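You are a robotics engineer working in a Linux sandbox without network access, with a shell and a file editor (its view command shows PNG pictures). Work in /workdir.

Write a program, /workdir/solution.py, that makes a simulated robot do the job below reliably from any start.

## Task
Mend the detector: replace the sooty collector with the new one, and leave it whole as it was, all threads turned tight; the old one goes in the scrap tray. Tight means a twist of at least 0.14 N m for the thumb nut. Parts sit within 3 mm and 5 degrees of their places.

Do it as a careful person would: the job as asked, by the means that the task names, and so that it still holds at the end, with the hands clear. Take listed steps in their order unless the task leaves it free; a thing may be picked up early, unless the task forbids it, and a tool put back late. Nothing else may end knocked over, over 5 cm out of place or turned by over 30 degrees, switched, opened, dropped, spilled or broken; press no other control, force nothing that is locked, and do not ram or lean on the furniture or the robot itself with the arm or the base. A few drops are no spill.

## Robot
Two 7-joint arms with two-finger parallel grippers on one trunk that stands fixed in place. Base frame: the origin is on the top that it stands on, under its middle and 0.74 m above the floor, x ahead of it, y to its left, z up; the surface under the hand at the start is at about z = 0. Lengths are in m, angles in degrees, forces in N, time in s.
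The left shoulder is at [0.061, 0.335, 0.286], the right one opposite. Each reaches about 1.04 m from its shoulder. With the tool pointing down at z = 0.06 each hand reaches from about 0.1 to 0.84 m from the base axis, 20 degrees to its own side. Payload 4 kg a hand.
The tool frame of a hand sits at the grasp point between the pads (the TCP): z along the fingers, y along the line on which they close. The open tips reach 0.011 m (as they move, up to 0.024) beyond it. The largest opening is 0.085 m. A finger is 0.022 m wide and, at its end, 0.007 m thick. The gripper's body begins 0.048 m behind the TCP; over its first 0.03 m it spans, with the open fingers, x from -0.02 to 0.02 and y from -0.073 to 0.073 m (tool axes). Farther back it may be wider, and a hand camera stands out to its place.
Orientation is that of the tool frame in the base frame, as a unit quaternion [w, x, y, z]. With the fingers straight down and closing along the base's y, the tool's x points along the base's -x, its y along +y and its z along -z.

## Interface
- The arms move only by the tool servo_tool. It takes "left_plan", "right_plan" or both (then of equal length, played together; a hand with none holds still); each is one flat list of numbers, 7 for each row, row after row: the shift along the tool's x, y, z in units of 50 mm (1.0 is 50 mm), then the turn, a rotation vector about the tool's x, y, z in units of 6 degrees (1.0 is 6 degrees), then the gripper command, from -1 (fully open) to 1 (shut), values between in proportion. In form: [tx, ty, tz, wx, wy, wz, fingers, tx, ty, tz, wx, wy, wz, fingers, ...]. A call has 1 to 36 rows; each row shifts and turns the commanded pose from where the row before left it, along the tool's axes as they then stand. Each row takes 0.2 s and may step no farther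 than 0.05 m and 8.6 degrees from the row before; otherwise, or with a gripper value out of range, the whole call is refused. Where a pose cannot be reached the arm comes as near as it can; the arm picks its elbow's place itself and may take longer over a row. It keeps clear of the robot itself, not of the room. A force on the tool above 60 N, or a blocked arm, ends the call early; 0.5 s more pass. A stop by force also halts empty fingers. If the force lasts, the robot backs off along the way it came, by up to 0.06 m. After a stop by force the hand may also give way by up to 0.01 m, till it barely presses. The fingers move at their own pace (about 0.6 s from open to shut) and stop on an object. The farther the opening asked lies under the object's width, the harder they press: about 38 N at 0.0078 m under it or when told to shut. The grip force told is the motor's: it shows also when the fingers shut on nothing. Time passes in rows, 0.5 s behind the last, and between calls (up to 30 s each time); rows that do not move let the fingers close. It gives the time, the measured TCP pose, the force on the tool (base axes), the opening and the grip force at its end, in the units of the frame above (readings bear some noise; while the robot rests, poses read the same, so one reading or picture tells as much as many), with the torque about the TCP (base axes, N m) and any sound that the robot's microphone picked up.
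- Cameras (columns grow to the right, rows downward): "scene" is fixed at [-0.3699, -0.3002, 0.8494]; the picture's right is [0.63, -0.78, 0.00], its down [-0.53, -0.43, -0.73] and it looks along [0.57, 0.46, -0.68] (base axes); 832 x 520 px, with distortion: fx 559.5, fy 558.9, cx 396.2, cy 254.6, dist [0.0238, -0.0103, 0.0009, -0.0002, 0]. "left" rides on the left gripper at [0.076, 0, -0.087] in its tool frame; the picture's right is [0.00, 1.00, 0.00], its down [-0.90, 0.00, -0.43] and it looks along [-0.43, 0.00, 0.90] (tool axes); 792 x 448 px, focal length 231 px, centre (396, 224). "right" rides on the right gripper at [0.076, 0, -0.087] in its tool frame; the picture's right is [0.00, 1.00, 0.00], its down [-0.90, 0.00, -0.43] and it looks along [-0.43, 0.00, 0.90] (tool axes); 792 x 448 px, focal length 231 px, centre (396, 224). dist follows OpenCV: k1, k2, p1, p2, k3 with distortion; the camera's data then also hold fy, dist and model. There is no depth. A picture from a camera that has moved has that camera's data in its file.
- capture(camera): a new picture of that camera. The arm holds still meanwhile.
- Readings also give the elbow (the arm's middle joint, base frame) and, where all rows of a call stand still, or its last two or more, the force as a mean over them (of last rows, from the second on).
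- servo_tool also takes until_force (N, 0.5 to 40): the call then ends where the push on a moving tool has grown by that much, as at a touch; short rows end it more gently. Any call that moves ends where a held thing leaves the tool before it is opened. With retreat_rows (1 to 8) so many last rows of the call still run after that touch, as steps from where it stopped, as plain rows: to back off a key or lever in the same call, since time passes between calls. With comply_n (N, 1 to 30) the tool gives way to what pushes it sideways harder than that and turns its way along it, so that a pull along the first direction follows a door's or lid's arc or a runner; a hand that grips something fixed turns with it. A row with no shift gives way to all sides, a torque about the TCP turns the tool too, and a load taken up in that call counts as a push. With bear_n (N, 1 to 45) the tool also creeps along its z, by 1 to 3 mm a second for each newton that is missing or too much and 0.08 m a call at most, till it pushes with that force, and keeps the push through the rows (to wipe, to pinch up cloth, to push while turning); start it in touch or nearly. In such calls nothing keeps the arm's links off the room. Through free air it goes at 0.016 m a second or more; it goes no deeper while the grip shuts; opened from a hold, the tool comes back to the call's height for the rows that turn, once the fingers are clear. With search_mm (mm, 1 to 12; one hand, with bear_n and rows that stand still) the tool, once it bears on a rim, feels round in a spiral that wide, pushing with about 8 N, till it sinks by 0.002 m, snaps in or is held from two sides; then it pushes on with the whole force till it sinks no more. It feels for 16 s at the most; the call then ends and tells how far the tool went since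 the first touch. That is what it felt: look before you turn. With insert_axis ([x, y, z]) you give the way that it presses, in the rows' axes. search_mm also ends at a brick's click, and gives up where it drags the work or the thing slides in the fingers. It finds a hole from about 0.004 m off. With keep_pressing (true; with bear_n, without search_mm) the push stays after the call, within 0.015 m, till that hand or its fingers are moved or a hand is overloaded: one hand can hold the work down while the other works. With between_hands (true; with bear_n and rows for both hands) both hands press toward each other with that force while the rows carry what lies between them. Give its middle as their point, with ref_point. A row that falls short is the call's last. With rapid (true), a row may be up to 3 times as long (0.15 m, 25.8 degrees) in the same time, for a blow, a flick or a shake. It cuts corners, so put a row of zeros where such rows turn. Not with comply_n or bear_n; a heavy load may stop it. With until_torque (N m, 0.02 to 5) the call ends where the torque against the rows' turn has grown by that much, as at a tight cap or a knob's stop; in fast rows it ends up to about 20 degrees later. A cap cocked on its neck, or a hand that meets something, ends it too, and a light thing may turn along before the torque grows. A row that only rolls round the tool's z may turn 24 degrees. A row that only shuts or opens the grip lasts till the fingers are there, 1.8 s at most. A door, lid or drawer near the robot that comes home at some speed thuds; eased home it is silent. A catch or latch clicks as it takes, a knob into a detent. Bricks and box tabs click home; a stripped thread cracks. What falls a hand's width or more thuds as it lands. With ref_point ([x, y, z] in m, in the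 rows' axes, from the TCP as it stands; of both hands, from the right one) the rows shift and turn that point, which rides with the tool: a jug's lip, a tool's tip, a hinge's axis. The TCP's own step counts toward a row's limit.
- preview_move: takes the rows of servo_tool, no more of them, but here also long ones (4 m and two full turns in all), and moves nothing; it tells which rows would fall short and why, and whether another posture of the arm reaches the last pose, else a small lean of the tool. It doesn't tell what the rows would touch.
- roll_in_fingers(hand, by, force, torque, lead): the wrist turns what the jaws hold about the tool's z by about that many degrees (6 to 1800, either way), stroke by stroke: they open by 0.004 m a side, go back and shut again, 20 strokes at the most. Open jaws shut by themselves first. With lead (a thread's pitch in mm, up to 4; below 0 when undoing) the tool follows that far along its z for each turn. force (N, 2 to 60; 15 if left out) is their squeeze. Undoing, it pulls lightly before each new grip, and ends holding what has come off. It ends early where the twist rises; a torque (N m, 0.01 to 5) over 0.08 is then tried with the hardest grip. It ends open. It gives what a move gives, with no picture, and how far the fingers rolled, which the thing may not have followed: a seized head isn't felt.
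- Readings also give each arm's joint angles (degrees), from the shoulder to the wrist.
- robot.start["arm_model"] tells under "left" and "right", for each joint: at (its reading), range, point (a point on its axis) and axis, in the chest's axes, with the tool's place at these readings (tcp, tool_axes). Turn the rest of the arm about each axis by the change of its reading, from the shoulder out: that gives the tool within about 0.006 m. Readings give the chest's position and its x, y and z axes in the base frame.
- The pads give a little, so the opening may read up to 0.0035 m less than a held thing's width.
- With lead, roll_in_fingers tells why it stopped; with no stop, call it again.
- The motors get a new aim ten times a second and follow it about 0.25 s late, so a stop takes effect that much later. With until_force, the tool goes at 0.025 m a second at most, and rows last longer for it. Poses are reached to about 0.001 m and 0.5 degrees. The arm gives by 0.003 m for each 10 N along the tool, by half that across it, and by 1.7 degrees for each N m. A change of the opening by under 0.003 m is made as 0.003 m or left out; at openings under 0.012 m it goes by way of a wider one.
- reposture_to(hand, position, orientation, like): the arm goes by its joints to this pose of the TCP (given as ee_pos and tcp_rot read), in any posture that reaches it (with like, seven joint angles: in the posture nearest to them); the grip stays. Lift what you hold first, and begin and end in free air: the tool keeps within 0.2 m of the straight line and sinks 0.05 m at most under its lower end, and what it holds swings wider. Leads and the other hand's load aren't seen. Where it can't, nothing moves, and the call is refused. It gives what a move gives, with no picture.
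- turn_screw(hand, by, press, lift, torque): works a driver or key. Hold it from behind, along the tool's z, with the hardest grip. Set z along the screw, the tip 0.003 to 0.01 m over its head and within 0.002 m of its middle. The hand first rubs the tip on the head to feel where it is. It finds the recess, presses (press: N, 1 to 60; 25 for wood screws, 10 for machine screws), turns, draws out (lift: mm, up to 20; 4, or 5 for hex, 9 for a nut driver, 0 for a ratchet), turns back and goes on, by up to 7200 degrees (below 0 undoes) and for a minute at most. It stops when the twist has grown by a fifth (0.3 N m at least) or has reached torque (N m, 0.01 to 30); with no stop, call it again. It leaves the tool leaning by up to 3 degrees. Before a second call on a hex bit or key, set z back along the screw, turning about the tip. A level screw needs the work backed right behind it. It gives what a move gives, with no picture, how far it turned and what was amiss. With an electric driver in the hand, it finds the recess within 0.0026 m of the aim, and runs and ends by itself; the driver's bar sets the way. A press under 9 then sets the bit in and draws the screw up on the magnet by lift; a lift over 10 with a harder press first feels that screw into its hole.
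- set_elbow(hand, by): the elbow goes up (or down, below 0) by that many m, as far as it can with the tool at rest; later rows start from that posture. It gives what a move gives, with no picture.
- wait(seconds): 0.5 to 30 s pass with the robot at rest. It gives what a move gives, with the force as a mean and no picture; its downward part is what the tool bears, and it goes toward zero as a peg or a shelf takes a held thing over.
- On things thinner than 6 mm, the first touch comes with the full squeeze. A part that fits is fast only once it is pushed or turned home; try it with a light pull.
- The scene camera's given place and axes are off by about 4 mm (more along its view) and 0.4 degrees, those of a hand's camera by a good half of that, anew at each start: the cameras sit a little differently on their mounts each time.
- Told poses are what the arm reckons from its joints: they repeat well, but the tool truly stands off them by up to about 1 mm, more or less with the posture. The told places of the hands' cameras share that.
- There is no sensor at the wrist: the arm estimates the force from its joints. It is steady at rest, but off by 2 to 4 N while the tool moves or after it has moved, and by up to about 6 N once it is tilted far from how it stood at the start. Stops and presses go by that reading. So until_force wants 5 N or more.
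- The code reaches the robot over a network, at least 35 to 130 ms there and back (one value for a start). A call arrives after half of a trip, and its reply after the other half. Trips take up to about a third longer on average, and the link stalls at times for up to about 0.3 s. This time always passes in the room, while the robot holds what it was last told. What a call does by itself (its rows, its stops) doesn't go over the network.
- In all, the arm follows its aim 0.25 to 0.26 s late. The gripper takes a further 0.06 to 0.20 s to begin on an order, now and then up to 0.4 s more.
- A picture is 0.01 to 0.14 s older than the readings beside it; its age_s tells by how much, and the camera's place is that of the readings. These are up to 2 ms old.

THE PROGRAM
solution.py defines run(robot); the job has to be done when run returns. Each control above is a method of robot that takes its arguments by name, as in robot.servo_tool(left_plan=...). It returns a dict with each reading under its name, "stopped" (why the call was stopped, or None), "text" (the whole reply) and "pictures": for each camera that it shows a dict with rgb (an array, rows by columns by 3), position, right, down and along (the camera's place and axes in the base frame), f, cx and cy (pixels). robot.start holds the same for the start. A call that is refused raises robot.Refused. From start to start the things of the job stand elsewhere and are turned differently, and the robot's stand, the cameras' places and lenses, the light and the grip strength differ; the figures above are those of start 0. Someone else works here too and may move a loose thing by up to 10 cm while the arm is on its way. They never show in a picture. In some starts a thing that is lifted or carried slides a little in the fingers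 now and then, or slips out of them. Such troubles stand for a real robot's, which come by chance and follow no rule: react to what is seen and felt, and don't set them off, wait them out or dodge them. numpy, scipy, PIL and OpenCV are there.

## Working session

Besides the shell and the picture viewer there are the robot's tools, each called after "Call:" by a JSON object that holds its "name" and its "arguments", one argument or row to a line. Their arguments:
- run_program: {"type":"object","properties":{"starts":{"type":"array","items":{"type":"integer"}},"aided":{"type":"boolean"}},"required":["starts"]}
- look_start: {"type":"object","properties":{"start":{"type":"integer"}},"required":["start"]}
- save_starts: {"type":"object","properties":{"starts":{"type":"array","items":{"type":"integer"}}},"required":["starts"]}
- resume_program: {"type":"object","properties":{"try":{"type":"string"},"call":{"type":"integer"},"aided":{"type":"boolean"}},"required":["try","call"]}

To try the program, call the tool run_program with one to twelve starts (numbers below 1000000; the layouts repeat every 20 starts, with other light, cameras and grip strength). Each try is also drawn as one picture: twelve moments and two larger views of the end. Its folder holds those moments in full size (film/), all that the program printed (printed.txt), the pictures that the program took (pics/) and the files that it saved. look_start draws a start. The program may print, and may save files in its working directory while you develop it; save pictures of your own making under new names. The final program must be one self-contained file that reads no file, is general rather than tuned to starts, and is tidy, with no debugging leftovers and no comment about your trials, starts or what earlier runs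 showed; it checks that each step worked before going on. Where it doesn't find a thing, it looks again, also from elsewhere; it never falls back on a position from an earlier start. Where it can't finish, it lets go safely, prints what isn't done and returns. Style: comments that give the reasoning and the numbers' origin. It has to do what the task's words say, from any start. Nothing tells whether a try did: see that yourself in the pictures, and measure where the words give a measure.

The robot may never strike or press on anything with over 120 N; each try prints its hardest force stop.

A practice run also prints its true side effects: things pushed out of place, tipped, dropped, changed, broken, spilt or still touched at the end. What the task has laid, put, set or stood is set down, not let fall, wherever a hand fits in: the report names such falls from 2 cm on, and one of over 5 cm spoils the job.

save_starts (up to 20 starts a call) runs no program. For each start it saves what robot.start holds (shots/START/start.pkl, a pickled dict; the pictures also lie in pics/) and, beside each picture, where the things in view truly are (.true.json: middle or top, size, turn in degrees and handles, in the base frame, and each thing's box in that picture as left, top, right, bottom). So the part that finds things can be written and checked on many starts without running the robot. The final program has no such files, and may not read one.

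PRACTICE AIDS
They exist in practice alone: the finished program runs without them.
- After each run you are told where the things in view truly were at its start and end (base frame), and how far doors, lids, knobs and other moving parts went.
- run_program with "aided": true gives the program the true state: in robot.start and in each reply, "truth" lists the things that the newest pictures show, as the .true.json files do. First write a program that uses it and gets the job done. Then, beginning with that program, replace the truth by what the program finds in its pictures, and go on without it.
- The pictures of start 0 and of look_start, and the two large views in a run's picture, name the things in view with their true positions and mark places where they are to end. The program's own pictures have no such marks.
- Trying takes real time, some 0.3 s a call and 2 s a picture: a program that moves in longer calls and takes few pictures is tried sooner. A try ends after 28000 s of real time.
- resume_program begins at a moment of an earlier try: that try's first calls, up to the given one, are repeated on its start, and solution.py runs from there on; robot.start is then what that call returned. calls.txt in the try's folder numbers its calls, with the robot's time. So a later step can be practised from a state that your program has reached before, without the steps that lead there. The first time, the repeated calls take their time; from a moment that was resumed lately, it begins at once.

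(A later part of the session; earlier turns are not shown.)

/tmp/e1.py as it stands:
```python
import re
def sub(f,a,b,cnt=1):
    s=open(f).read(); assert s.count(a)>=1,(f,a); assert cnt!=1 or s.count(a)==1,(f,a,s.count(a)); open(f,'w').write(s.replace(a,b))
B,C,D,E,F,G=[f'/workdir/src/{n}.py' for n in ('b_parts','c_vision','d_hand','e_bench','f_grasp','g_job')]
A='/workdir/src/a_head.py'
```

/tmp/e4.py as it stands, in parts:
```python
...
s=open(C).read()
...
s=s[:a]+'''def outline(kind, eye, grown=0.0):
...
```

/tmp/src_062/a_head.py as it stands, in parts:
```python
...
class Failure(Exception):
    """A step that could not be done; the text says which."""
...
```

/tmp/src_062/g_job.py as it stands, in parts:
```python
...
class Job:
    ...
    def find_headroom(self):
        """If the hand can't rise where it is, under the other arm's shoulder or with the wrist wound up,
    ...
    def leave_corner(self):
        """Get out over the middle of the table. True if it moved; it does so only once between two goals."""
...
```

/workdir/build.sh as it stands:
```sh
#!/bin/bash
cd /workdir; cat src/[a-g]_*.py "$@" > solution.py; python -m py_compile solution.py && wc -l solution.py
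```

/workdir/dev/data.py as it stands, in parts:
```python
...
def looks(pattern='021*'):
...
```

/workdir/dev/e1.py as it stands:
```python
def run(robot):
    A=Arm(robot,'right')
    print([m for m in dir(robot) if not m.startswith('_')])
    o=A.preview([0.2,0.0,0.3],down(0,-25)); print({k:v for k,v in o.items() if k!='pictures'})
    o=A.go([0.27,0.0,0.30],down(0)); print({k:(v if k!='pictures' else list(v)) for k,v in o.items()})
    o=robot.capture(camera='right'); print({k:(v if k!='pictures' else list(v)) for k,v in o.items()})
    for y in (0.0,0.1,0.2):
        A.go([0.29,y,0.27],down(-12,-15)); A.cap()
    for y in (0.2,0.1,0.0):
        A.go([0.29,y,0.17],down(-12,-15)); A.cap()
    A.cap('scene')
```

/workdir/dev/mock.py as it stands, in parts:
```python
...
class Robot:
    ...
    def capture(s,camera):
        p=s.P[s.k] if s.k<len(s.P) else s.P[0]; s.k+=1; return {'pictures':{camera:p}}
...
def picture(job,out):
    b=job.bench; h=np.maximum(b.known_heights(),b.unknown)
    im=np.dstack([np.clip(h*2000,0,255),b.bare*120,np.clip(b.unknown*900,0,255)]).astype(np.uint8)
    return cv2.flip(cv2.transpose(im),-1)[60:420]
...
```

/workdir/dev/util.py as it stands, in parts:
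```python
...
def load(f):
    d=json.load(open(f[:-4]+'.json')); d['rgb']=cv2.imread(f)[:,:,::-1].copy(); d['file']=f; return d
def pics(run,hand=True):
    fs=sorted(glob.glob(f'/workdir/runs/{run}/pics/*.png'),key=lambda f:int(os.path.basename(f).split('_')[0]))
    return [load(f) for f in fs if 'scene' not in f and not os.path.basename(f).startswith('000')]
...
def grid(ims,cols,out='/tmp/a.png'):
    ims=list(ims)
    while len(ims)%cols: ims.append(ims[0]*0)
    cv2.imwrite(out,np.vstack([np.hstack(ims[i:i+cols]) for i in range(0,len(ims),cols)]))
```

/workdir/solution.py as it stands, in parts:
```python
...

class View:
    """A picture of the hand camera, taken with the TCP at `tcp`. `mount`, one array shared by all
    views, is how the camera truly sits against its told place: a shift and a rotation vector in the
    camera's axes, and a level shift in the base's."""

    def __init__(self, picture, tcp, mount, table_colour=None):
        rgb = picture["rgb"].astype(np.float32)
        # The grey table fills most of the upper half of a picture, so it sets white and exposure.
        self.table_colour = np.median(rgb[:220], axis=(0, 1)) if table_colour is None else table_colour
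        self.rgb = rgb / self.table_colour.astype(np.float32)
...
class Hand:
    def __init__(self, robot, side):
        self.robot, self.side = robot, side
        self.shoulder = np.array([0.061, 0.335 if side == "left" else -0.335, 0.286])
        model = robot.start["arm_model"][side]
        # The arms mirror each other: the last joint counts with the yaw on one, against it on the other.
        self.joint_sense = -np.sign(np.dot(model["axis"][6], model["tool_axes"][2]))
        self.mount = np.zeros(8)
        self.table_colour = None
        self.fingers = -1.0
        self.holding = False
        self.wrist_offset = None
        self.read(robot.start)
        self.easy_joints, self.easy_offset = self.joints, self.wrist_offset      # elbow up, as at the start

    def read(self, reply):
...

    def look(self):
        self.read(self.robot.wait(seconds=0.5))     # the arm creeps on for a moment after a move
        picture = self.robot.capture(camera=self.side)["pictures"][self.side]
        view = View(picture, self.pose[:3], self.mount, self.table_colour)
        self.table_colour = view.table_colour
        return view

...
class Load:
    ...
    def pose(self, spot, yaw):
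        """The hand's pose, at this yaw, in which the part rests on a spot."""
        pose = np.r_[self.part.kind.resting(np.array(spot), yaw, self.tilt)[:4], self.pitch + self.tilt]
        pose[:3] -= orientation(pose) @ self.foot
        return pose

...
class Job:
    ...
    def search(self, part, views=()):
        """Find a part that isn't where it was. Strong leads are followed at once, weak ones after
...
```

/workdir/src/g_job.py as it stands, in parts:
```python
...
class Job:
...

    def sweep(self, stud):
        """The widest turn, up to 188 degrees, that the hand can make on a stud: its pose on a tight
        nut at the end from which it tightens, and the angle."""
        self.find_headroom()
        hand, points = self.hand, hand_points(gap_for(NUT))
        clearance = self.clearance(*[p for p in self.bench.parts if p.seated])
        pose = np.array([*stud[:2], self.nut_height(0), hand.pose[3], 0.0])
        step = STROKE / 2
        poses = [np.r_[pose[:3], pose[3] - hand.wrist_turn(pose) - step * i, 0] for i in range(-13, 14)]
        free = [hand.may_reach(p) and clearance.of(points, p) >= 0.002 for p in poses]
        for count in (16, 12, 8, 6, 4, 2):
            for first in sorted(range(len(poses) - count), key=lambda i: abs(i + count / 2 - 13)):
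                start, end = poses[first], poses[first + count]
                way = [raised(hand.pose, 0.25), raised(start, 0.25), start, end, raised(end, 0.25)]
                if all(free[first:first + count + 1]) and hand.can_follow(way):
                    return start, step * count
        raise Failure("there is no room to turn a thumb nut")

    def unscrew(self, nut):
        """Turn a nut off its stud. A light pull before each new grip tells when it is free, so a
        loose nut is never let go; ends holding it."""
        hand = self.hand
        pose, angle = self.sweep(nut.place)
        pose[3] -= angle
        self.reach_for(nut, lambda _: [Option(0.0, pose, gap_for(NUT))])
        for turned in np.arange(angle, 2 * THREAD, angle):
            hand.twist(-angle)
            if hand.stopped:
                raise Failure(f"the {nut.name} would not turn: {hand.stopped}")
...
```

View /tmp/a.png

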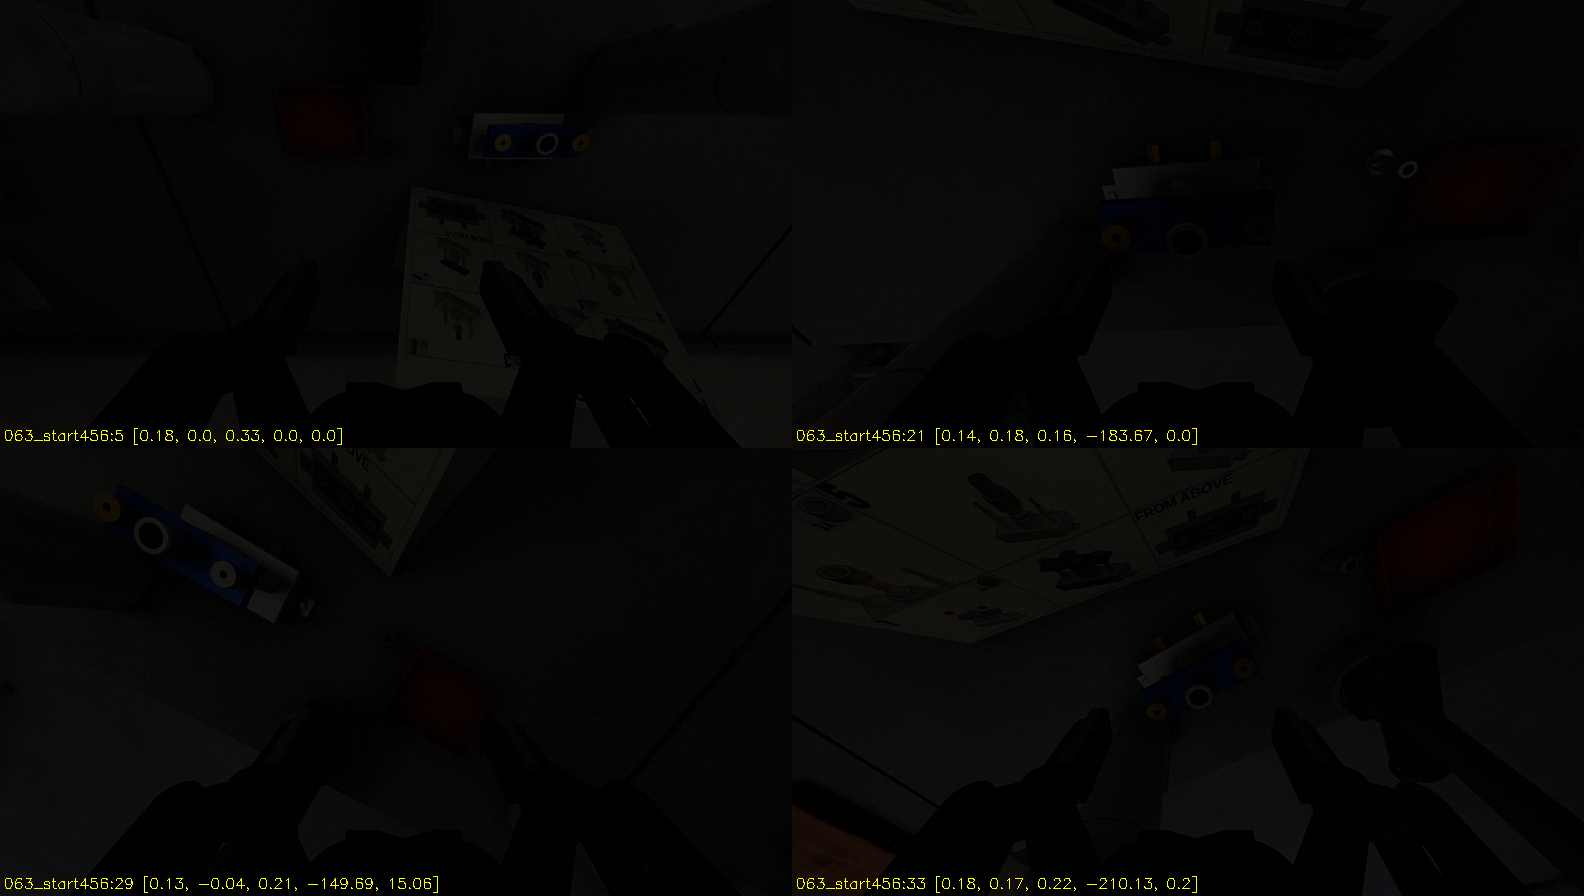

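```bash
cd /workdir; cat > /tmp/t4.py <<'E'
import glob,pickle,numpy as np,cv2,sys
sys.path.insert(0,'/workdir/dev')
R={}
for f in glob.glob('/workdir/runs/*/looks.pkl'):
    try: L=pickle.load(open(f,'rb'))
    except Exception: continue
    if L and 'colour' in L[0]: R[int(f.split('start')[1].split('/')[0])]=L[0]['colour']
print(len(R),[(k,v.round().astype(int).tolist()) for k,v in sorted(R.items(),key=lambda kv:kv[1].mean())][:14]); print(sorted(int(v.mean()) for v in R.values()))
from util import *
P=pics('063_start456'); L=pickle.load(open('/workdir/runs/063_start456/looks.pkl','rb'))
print([l['n'] for l in L])
ims=[np.uint8(np.clip(P[i]['rgb'][:,:,::-1]*8.0,0,255)) for i in (0,4,5,6)]
grid(ims,2)
print(P[5]['rgb'][100:104,500:510,1]); print([int(np.median(p['rgb'][:220])) for p in P])
E
python /tmp/t4.py; ls runs/063_start456/pics | head -5; python - <<'E'
import cv2,numpy as np,glob
for f in sorted(glob.glob('/workdir/runs/063_start456/pics/000*.png')): print(f,np.median(cv2.imread(f)))
E
```

```text
106 [(456, [6, 6, 5]), (404, [89, 87, 84]), (430, [90, 89, 86]), (200, [88, 89, 90]), (10, [94, 93, 90]), (118, [100, 92, 87]), (221, [97, 94, 89]), (203, [94, 95, 92]), (442, [100, 94, 87]), (455, [89, 94, 99]), (420, [97, 95, 92]), (219, [101, 94, 93]), (211, [100, 98, 93]), (114, [92, 98, 105])]
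[5, 86, 88, 89, 92, 93, 93, 93, 93, 94, 94, 96, 97, 98, 98, 99, 99, 99, 100, 102, 102, 102, 103, 103, 103, 104, 104, 104, 105, 105, 105, 105, 106, 106, 106, 106, 106, 107, 107, 108, 109, 110, 110, 110, 110, 111, 111, 111, 111, 112, 112, 112, 113, 113, 115, 116, 116, 116, 117, 117, 117, 117, 119, 119, 120, 121, 122, 122, 123, 123, 123, 124, 124, 125, 125, 125, 126, 127, 127, 127, 128, 128, 131, 131, 133, 133, 133, 133, 134, 134, 134, 135, 136, 136, 137, 137, 137, 140, 141, 141, 143, 144, 145, 146, 149, 153]
[5, 9, 13, 17, 21, 25, 29, 33, 37, 41, 45, 49, 53, 61, 70, 74, 78, 82, 86]
[[6 6 5 4 4 5 5 5 5 6]
 [6 5 6 6 4 6 7 6 5 7]
 [5 5 6 6 4 5 5 6 7 7]
 [5 5 5 5 4 6 5 7 7 6]]
[6, 5, 6, 6, 5, 6, 6, 7, 6, 5, 5, 8, 4, 13, 7, 7, 6, 8, 5]
000_left.json
000_left.png
000_right.json
000_right.png
000_scene.json
/workdir/runs/063_start456/pics/000_left.png 173.0
/workdir/runs/063_start456/pics/000_right.png 6.0
/workdir/runs/063_start456/pics/000_scene.png 153.0
```

View /tmp/a.png

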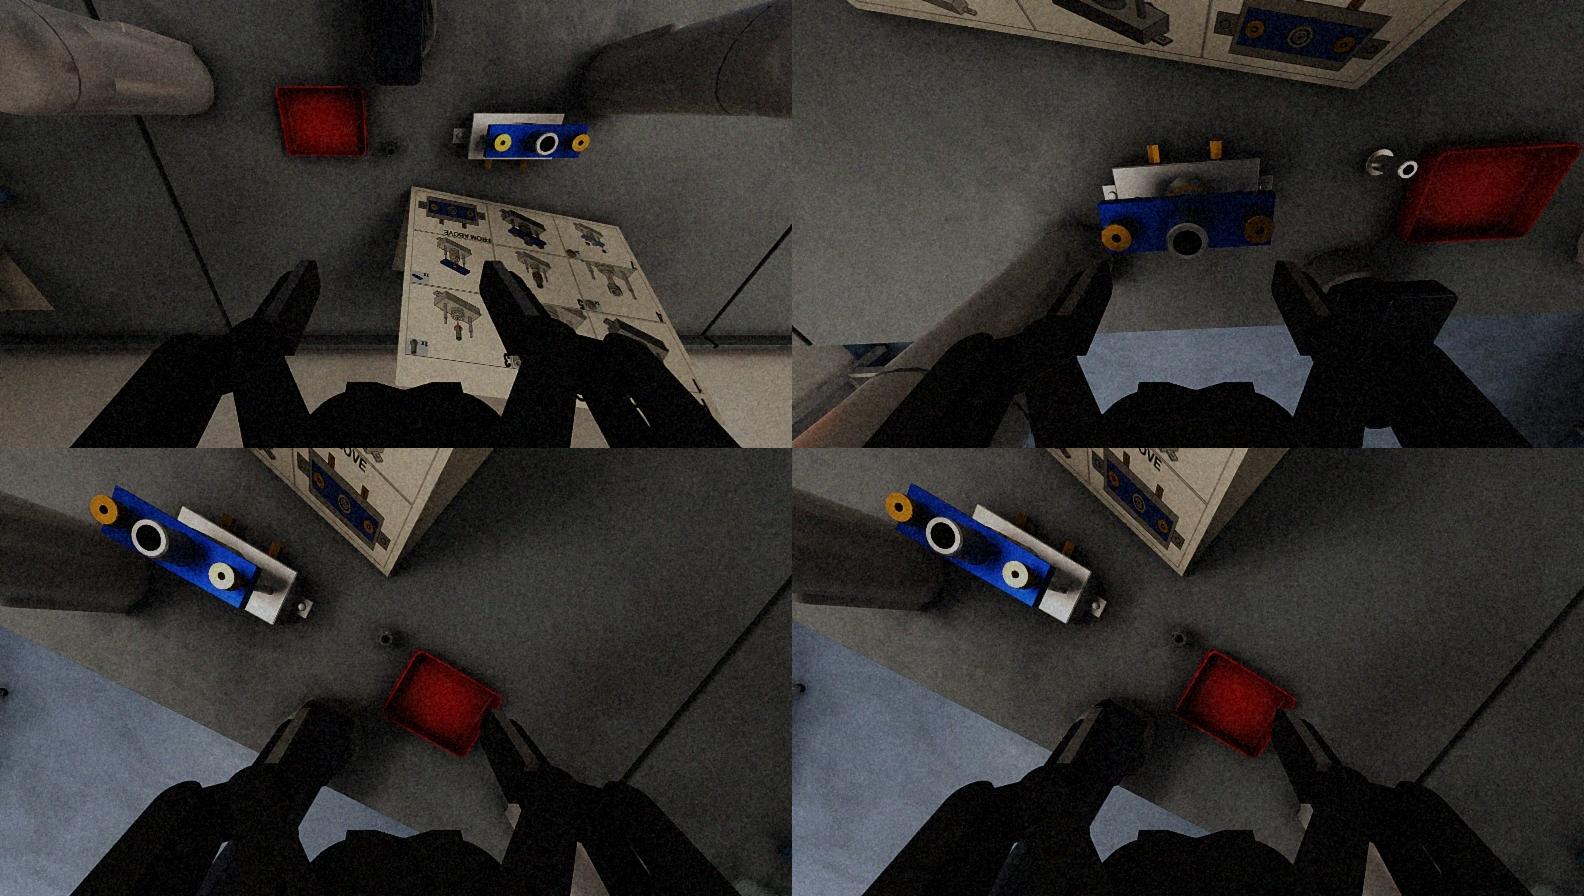

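```bash
cd /workdir; cat > /tmp/t4.py <<'E'
import glob,pickle,numpy as np,cv2,sys
sys.path.insert(0,'/workdir/dev')
from util import *
P=pics('063_start456'); L=pickle.load(open('/workdir/runs/063_start456/looks.pkl','rb'))
print(L[5]['pose'],L[6]['pose'])
def hp(a): a=np.float32(a); return a-cv2.GaussianBlur(a,(0,0),4)
a,b=[hp(P[i]['rgb'])[40:140,480:640] for i in (5,6)]
print('dark',a.std(),b.std(),np.corrcoef(a.ravel(),b.ravel())[0,1],P[5]['rgb'][40:140,480:640].mean(), 'lum',a.mean(2).std())
for r in ('063_start455','063_start450','063_start440','059_start430','062_start442','062_start424'):
    p=pics(r)[0]['rgb']; s=hp(p); m=cv2.blur(s.mean(2)**2,(31,31))[:220]**.5; m3=cv2.blur((s**2).mean(2),(31,31))[:220]**.5; t=np.median(p[:220]); print(r,t,'lum',np.percentile(m,30)/t,'chan',np.percentile(m3,30)/t)
def dec(v): v=v/255.; return np.where(v<0.04045,v/12.92,((v+0.055)/1.055)**2.4)
def enc(l): return 255*np.where(l<0.0031308,12.92*l,1.055*l**(1/2.4)-0.055)
def fix(p): l=dec(np.float32(p)); return enc(l*dec(np.float32(115))/dec(np.float32(6)))
p=fix(P[0]['rgb']); s=hp(p); m=cv2.blur(s.mean(2)**2,(31,31))[:220]**.5; m3=cv2.blur((s**2).mean(2),(31,31))[:220]**.5;print('fixed',np.percentile(m,30)/115,np.percentile(m3,30)/115)
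s0=cv2.imread('/workdir/runs/063_start456/pics/000_right.png')
ims=[np.uint8(np.clip(fix(P[i]['rgb'])[:,:,::-1],0,255)) for i in (0,4)]+[np.uint8(np.clip(fix(s0),0,255)),pics('059_start436')[0]['rgb'][:,:,::-1]]
grid(ims,2); print(s0.max())
E
python /tmp/t4.py; cat runs/063_start456/pics/000_right.json | head -40 | tr -d '\n ' | cut -c1-600
```

```text
[ 1.29900000e-01 -4.04000000e-02  2.07200000e-01 -1.50229887e+02
  1.50212400e+01] [ 1.30100000e-01 -4.05000000e-02  2.06100000e-01 -1.49685252e+02
  1.50574368e+01]
dark 0.83229685 0.83016884 0.004806401175926441 5.236979166666667 lum 0.7487524
063_start455 93.0 lum 0.018327232330076156 chan 0.019505977630615234
063_start450 116.0 lum 0.011162668466567993 chan 0.011888664344261432
063_start440 111.0 lum 0.01124146929732314 chan 0.011948880848583874
059_start430 88.0 lum 0.022247635505416176 chan 0.023800814693624325
062_start442 95.0 lum 0.01317215969688014 chan 0.014010204766926012
062_start424 105.0 lum 0.010617692129952568 chan 0.011435286204020182
fixed 0.06116113 0.06761552
22
{"position":[0.2987,0.0206,0.4046],"right":[0.0008,1.0,-0.0006],"down":[0.9021,-0.0005,0.4314],"along":[0.4314,-0.0008,-0.9021],"f":230.9,"cx":396.0,"cy":224.0,"age_s":0.039}
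```

View /tmp/a.png

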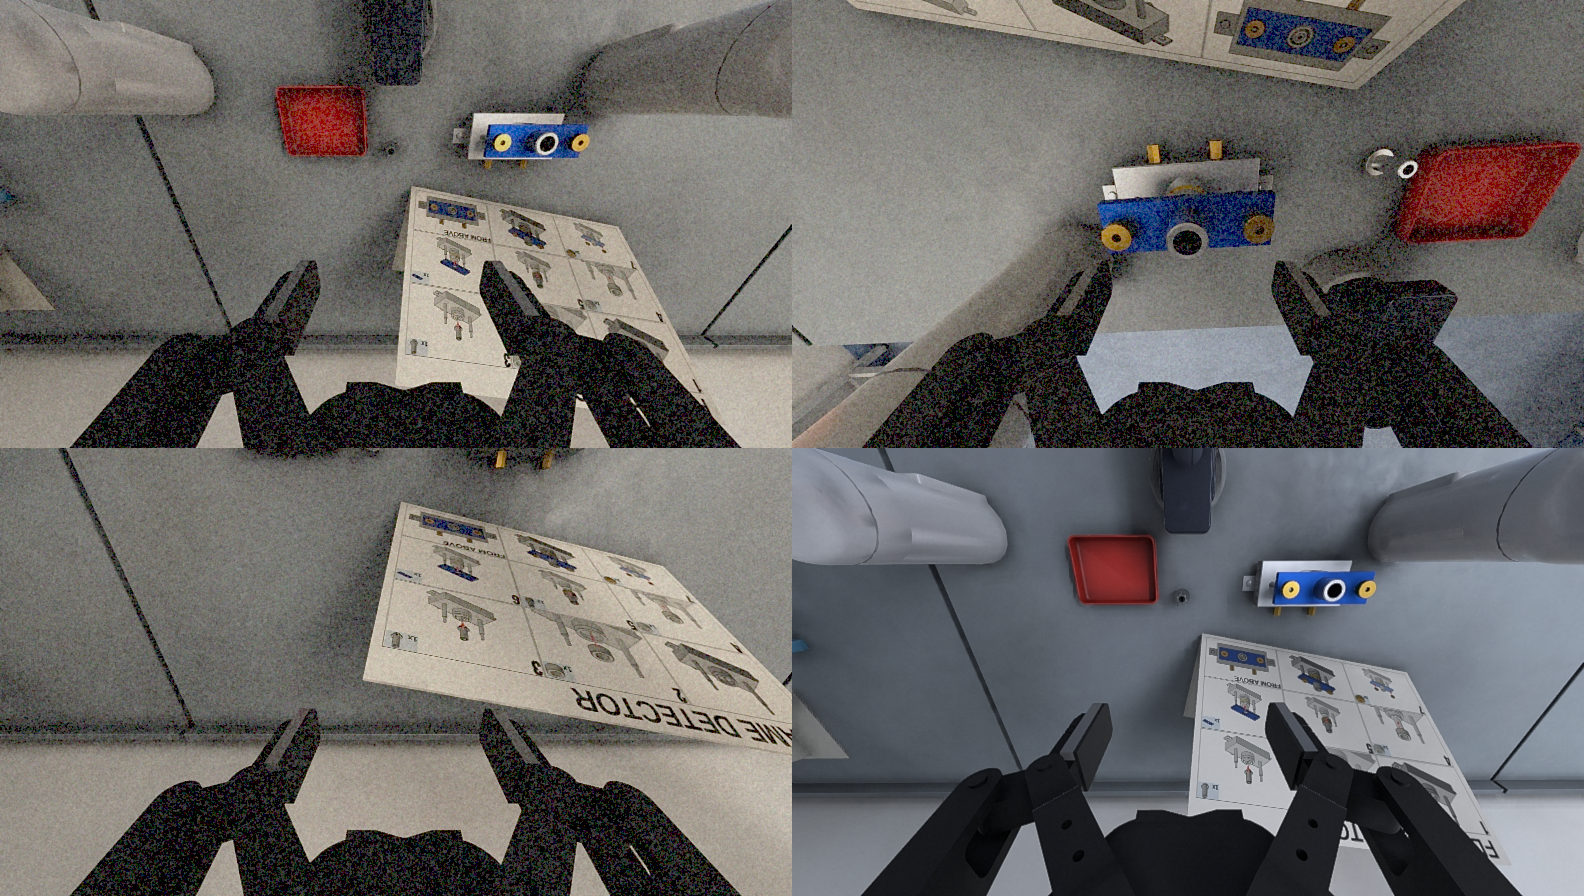

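```bash
cd /workdir; python - <<'E'
import cv2,numpy as np,glob,re
R={}
for f in glob.glob('runs/*/pics/000_*.png')+glob.glob('shots/*/pics/*.png'):
    m=re.search(r'start(\d+)/',f) or re.search(r'shots/(\d+)/',f)
    if not m or 'scene' in f: continue
    k=(int(m.group(1)),'left' if 'left' in f else 'right')
    if k in R and 'runs' in f: continue
    im=cv2.imread(f); R[k]=(int(np.median(im[:220])),round(float((im[:220]>=254).mean()),2))
v=sorted(R.items(),key=lambda kv:kv[1]); print(len(v),v[:8],v[-8:])
E
cat > /tmp/x.py <<'E'
exec(open('/tmp/e1.py').read())
sub(C,'''class View:
    """A picture of the hand camera''','''def light(values):
    """The share of full light that a camera's values of 0 to 255 stand for, by the sRGB curve."""
    return np.where(values < 10.3, values / 3294.6, ((values + 14.025) / 269.025) ** 2.4)


def brightened(rgb, level):
    """A picture in which the table has this level, as if it had been exposed for a level of at least 85."""
    values = np.arange(1024.0)
    return np.interp(light(rgb) * max(light(85.0) / light(level), 1), light(values), values)


class View:
    """A picture of the hand camera''')
sub(D,'''        self.table_colour = None
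        self.fingers''','''        self.table_level = self.table_colour = None
        self.fingers''')
sub(D,'''        picture = self.robot.capture(camera=self.side)["pictures"][self.side]
        view = View(picture, self.pose[:3], self.mount, self.table_colour)
''','''        picture = self.capture()
        self.table_level = self.table_level or max(float(np.median(picture["rgb"][:220])), 1.0)
        # The grain, 0.8 of 255 even in the dark, differs from picture to picture, so dim ones are averaged.
        more = [self.capture()["rgb"] for _ in range(min(int(80 / self.table_level), 20) - 1)]
        rgb = brightened(np.mean([picture["rgb"], *more], axis=0), self.table_level)
        view = View({**picture, "rgb": rgb}, self.pose[:3], self.mount, self.table_colour)
''')
sub(D,'''    def look(self):
''','''    def capture(self):
        return self.robot.capture(camera=self.side)["pictures"][self.side]

    def look(self):
''')
E
python /tmp/x.py; ./build.sh; python - <<'E'
import sys; sys.path.insert(0,'/workdir')
from solution import *
v=np.arange(256.); print(np.abs(brightened(v,100.)-v).max(), brightened(v,6.)[:30].round(), brightened(v,6.)[-1], light(np.array([10.29,10.31,255.])))
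E
```

```text
236 [((456, 'right'), (7, 0.0)), ((203, 'right'), (84, 0.0)), ((118, 'right'), (85, 0.0)), ((221, 'right'), (87, 0.0)), ((404, 'right'), (87, 0.0)), ((455, 'right'), (89, 0.0)), ((312, 'right'), (91, 0.0)), ((209, 'right'), (94, 0.0))] [((7, 'left'), (170, 0.01)), ((410, 'left'), (171, 0.0)), ((111, 'left'), (171, 0.01)), ((401, 'left'), (173, 0.06)), ((310, 'left'), (175, 0.0)), ((456, 'left'), (178, 0.01)), ((115, 'left'), (183, 0.0)), ((218, 'left'), (184, 0.0))]
2018 solution.py
0.0 [  0.  33.  49.  60.  70.  78.  85.  92.  98. 103. 108. 114. 119. 124.
 129. 134. 139. 144. 149. 154. 159. 165. 170. 175. 180. 185. 190. 195.
 200. 205.] 1023.0 [0.00312329 0.00312934 1.        ]
```

```bash
cd /workdir; sed -i 's/values = np.arange(1024.0)/values = np.arange(256.0)/' src/c_vision.py; . /tmp/show.sh; W=190 show 063_start448 360 440 | grep -v "preview\|= leads\|twist" | head -70; grep -n "sweep\|preview" runs/063_start450/log.txt | cut -c1-210 | sed -n 1,30p
```

```text
361 t=648     = grip -> None 42.200 [-0.0010 0.0000 0.0245] -0.081 0.000 True 
362 t=649   > fit_on [0.1380 0.1352 0.0800] ((0 -449.998) (3 -269.998) (0 -89.998) (3 90.002) (0 270.002))
364 t=655     = approach -> O(0.0 [0.1380 0.1362 0.1445 -90.0 -0.1] t0 g60) 
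366 t=656     stray mm inf K0.042 0.009
366 t=656     = load_stray 0.009 -> inf [0.1373 0.1339 0.1329 -89.8 0.2] 
          T clamp[0.137, 0.135, 0.134]y-90.0t0 
366 t=656   < fit_on -> False 
366 t=656   > park 0.000
368    reply ['stopped in row 6 (right hand): the held thing left the tool; the commanded pose is now the measured one']
368 t=660     ! approach Lost 
368 t=660   ! park Lost 
369 t=662   > search clamp plate
371 t=665     = approach -> O(0.0 [0.1969 0.1292 0.2200 -90.0 0.0] t0 g0) 
373 t=666     > confirm clamp plate [0.3613 0.2224 0.0000 80.0 0.0]
375 t=675       = approach -> O(0.8 [0.3191 0.2224 0.0611 -180.0 15.0] t0 g0) 
379 t=683       = approach -> O(1.4 [0.3598 0.2233 0.1031 -30.0 -15.0] t0 g0) 
381 t=684       = sight -> True clamp plate [0.3609 0.2204 -0.0000 79.2 0.0] 
          T clamp[0.361, 0.22, 0.005]y-101.0t180 
381 t=684     < confirm -> (True (V V)) 
382 t=686     = approach -> None 
382 t=686     = approach -> None 
382 t=686     ! reach_for Cornered found no clear way to the clamp plate
382 t=686   ! take Cornered found no clear way to the clamp plate
392 t=704   = approach -> O(5.5 [0.3627 0.2721 0.0342 -150.0 48.0] t0 g0) 
394    reply ["right hand out of reach, approached as far as the arm can: row 27 (row 27: the arm would meet the robot's body; short by 0.001 m and 0.0 degrees)"]
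395 t=718   > search clamp plate
399 t=724     = approach -> O(0.8 [0.2608 0.2379 0.2060 -120.0 15.0] t0 g0) 
401 t=725     > confirm clamp plate [0.3097 0.3060 0.0000 84.0 0.0]
403 t=730       = approach -> O(0.0 [0.2972 0.2843 0.0700 -120.0 0.0] t0 g0) 
407 t=737       = approach -> O(0.8 [0.3157 0.3060 0.0741 0.0 -15.0] t0 g0) 
409 t=738       = sight -> True clamp plate [0.3083 0.3057 -0.0000 82.0 0.0] 
          T clamp[0.309, 0.306, 0.005]y-98.0t180 
409 t=738     < confirm -> (True (V V)) 
412 t=745     = approach -> O(4.3 [0.3080 0.3036 0.0255 -98.0 6.0] t0 g60) 
414 t=746     = sight -> True clamp plate [0.3084 0.3057 -0.0000 82.0 0.0] 
          T clamp[0.309, 0.306, 0.005]y-98.0t180 
421 t=755     = approach -> O(4.3 [0.3081 0.3036 0.0255 -98.0 6.0] t0 g60) 
423 t=756     = sight -> True clamp plate [0.2476 0.3146 -0.0000 80.5 0.0] 
          T clamp[0.249, 0.314, 0.005]y-98.0t180 
425 t=759     = approach -> O(0.7 [0.2476 0.3146 0.0245 -99.5 0.0] t0 g60) 
427 t=760     = sight -> True clamp plate [0.2488 0.3137 -0.0000 81.8 0.0] 
          T clamp[0.249, 0.314, 0.005]y-98.0t180 
431 t=765     = reach_for -> (O(0.7 [0.2488 0.3137 0.0245 -98.2 0.0] t0 g60) True) clamp plate [0.2487 0.3134 -0.0006 81.8 0.0] cpu4
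433 t=767     = grip -> None 42.200 [-0.0002 0.0000 0.0250] -0.098 0.000 True 
434 t=769   > fit_on [0.1380 0.1352 0.0800] ((0 -269.973) (3 -89.973) (0 90.027) (3 270.027) (0 450.027))
436 t=775     = approach -> O(3.0 [0.1380 0.1354 0.1450 -90.0 -0.1] t0 g60) 
438 t=776     stray mm 0.439 K0.042 0.009
438 t=776     = load_stray 0.009 -> 0.000 [0.1394 0.1337 0.1333 89.8 0.3] 
          T clamp[0.139, 0.135, 0.139]y-90.0t180 
43:38 t=84       > sweep [0.1375 0.1349 0.0900 89.9 0.0]
44:40 t=84       < sweep -> ([0.1375 0.1349 0.1165 -72.6 0.0] 188.000) 
84:120 t=234       > sweep [0.1376 0.2349 0.0900 89.9 0.0]
85:122 t=234            preview right hand would fall short: row 5, 6, 7, 8, 9, 10, 11, 12, 13 (row 5: the arm would meet  the other arm; short by 0.015 m and 10.0 degrees; another posture of the arm reaches th
86:123 t=234            preview right hand would fall short: row 5, 6, 7, 8, 9, 10, 11, 12, 13 (row 5: the arm would meet  the other arm; short by 0.015 m and 10.0 degrees; another posture of the arm reaches th
87:124 t=234            preview right hand would fall short: row 5, 6, 7, 8, 9, 10, 11, 12, 13 (row 5: the arm would meet  the other arm; short by 0.018 m and 13.0 degrees; another posture of the arm reaches th
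88:125 t=234            preview right hand would fall short: row 5, 6, 7, 8, 9, 10, 11, 12, 13 (row 5: the arm would meet  the other arm; short by 0.016 m and 13.0 degrees; another posture of the arm reaches th
89:126 t=234            preview right hand would fall short: row 5, 6, 7, 8, 9, 10, 11, 12 (row 5: the arm would meet the  other arm; short by 0.015 m and 10.0 degrees; another posture of the arm reaches the la
90:127 t=234            preview right hand would fall short: row 5, 6, 7, 8, 9, 10, 11, 12 (row 5: the arm would meet the  other arm; short by 0.018 m and 13.0 degrees; another posture of the arm reaches the la
91:128 t=234            preview right hand would fall short: row 5, 6, 7, 8, 9, 10, 11, 12 (row 5: the arm would meet the  other arm; short by 0.016 m and 13.0 degrees; another posture of the arm reaches the la
92:129 t=234            preview right hand would fall short: row 6, 7, 8, 9, 10, 11, 12, 13 (row 6: the arm would meet the  other arm; short by 0.027 m and 25.0 degrees; another posture of the arm reaches the l
93:130 t=234            preview right hand would fall short: row 8, 9, 10, 11, 12, 13 (row 8: the arm would meet the other  arm; short by 0.053 m and 0.0 degrees; another posture of the arm reaches the last pos
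94:131 t=234            preview right hand would fall short: row 5, 6, 7, 8, 9, 10, 11 (row 5: the arm would meet the othe r arm; short by 0.015 m and 10.0 degrees; another posture of the arm reaches the last p
95:132 t=234            preview right hand would fall short: row 5, 6, 7, 8, 9, 10, 11 (row 5: the arm would meet the othe r arm; short by 0.018 m and 13.0 degrees; another posture of the arm reaches the last p
96:133 t=234            preview right hand would fall short: row 5, 6, 7, 8, 9, 10, 11 (row 5: the arm would meet the othe r arm; short by 0.016 m and 13.0 degrees; another posture of the arm reaches the last p
97:134 t=234            preview right hand would fall short: row 6, 7, 8, 9, 10, 11, 12 (row 6: the arm would meet the oth er arm; short by 0.027 m and 25.0 degrees; another posture of the arm reaches the last 
98:135 t=234            preview right hand would fall short: row 8, 9, 10, 11, 12 (row 8: the arm would meet the other arm ; short by 0.053 m and 0.0 degrees; another posture of the arm reaches the last pose)
99:136 t=234       < sweep -> ([0.1376 0.2349 0.1165 92.6 0.0] 23.500) 
308:617 t=798       > sweep [0.1376 0.2349 0.0900 89.9 0.0]
309:619 t=798            preview right hand would fall short: row 7 (row 7: the arm would meet the other arm; short by 0.04 7 m and 0.0 degrees; another posture of the arm reaches the last pose)
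310:620 t=798       < sweep -> ([0.1376 0.2349 0.1165 -124.4 0.0] 94.000) 
516:823 t=1134   > sweep [0.1375 0.1349]
517:825 t=1134   < sweep -> ([0.1375 0.1349 0.1165 38.4 0.0] 188.000) 
575:934 t=1328   > sweep [0.1376 0.2349]
576:936 t=1328        preview right hand would fall short: row 7, 8 (row 7: the arm would meet the other arm; short by 0 .065 m and 0.0 degrees; another posture of the arm reaches the last pose)
577:937 t=1328   < sweep -> ([0.1376 0.2349 0.1165 -118.9 0.0] 94.000) 
633:1078 t=1540 > sweep [0.1375 0.1349 0.0900 89.9 0.0]
634:1080 t=1540 < sweep -> ([0.1375 0.1349 0.1165 19.5 0.0] 188.000) 
```

```bash
cd /workdir; cat > /tmp/x.py <<'E'
exec(open('/tmp/e1.py').read())
sub(G,'''    def sweep(self, stud):
        """The widest turn, up to 188 degrees, that the hand can make on a stud: its pose on a tight
        nut at the end from which it tightens, and the angle."""
        self.find_headroom()
        hand, points''','''    def widest_turn(self, stud):
        """The widest turn, up to 188 degrees, that the hand can go and make on a stud: its pose on a
        tight nut at the end from which it tightens, and the angle."""
        hand, points''')
sub(G,'''                    return start, step * count
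        raise Failure("there is no room to turn a thumb nut")
''','''                    return start, step * count
        return None, 0.0

    def sweep(self, stud):
        """The same, if need be starting from the middle of the table, where the hand can turn freely."""
        self.find_headroom()
        pose, angle = self.widest_turn(stud)
        if angle < 60 and self.leave_corner():
            pose, angle = self.widest_turn(stud)
        if not angle:
            raise Failure("there is no room to turn a thumb nut")
        return pose, angle
''')
E
python /tmp/x.py; ./build.sh dev/shim.py; awk 'length>120' src/*.py
```

```text
2150 solution.py
```

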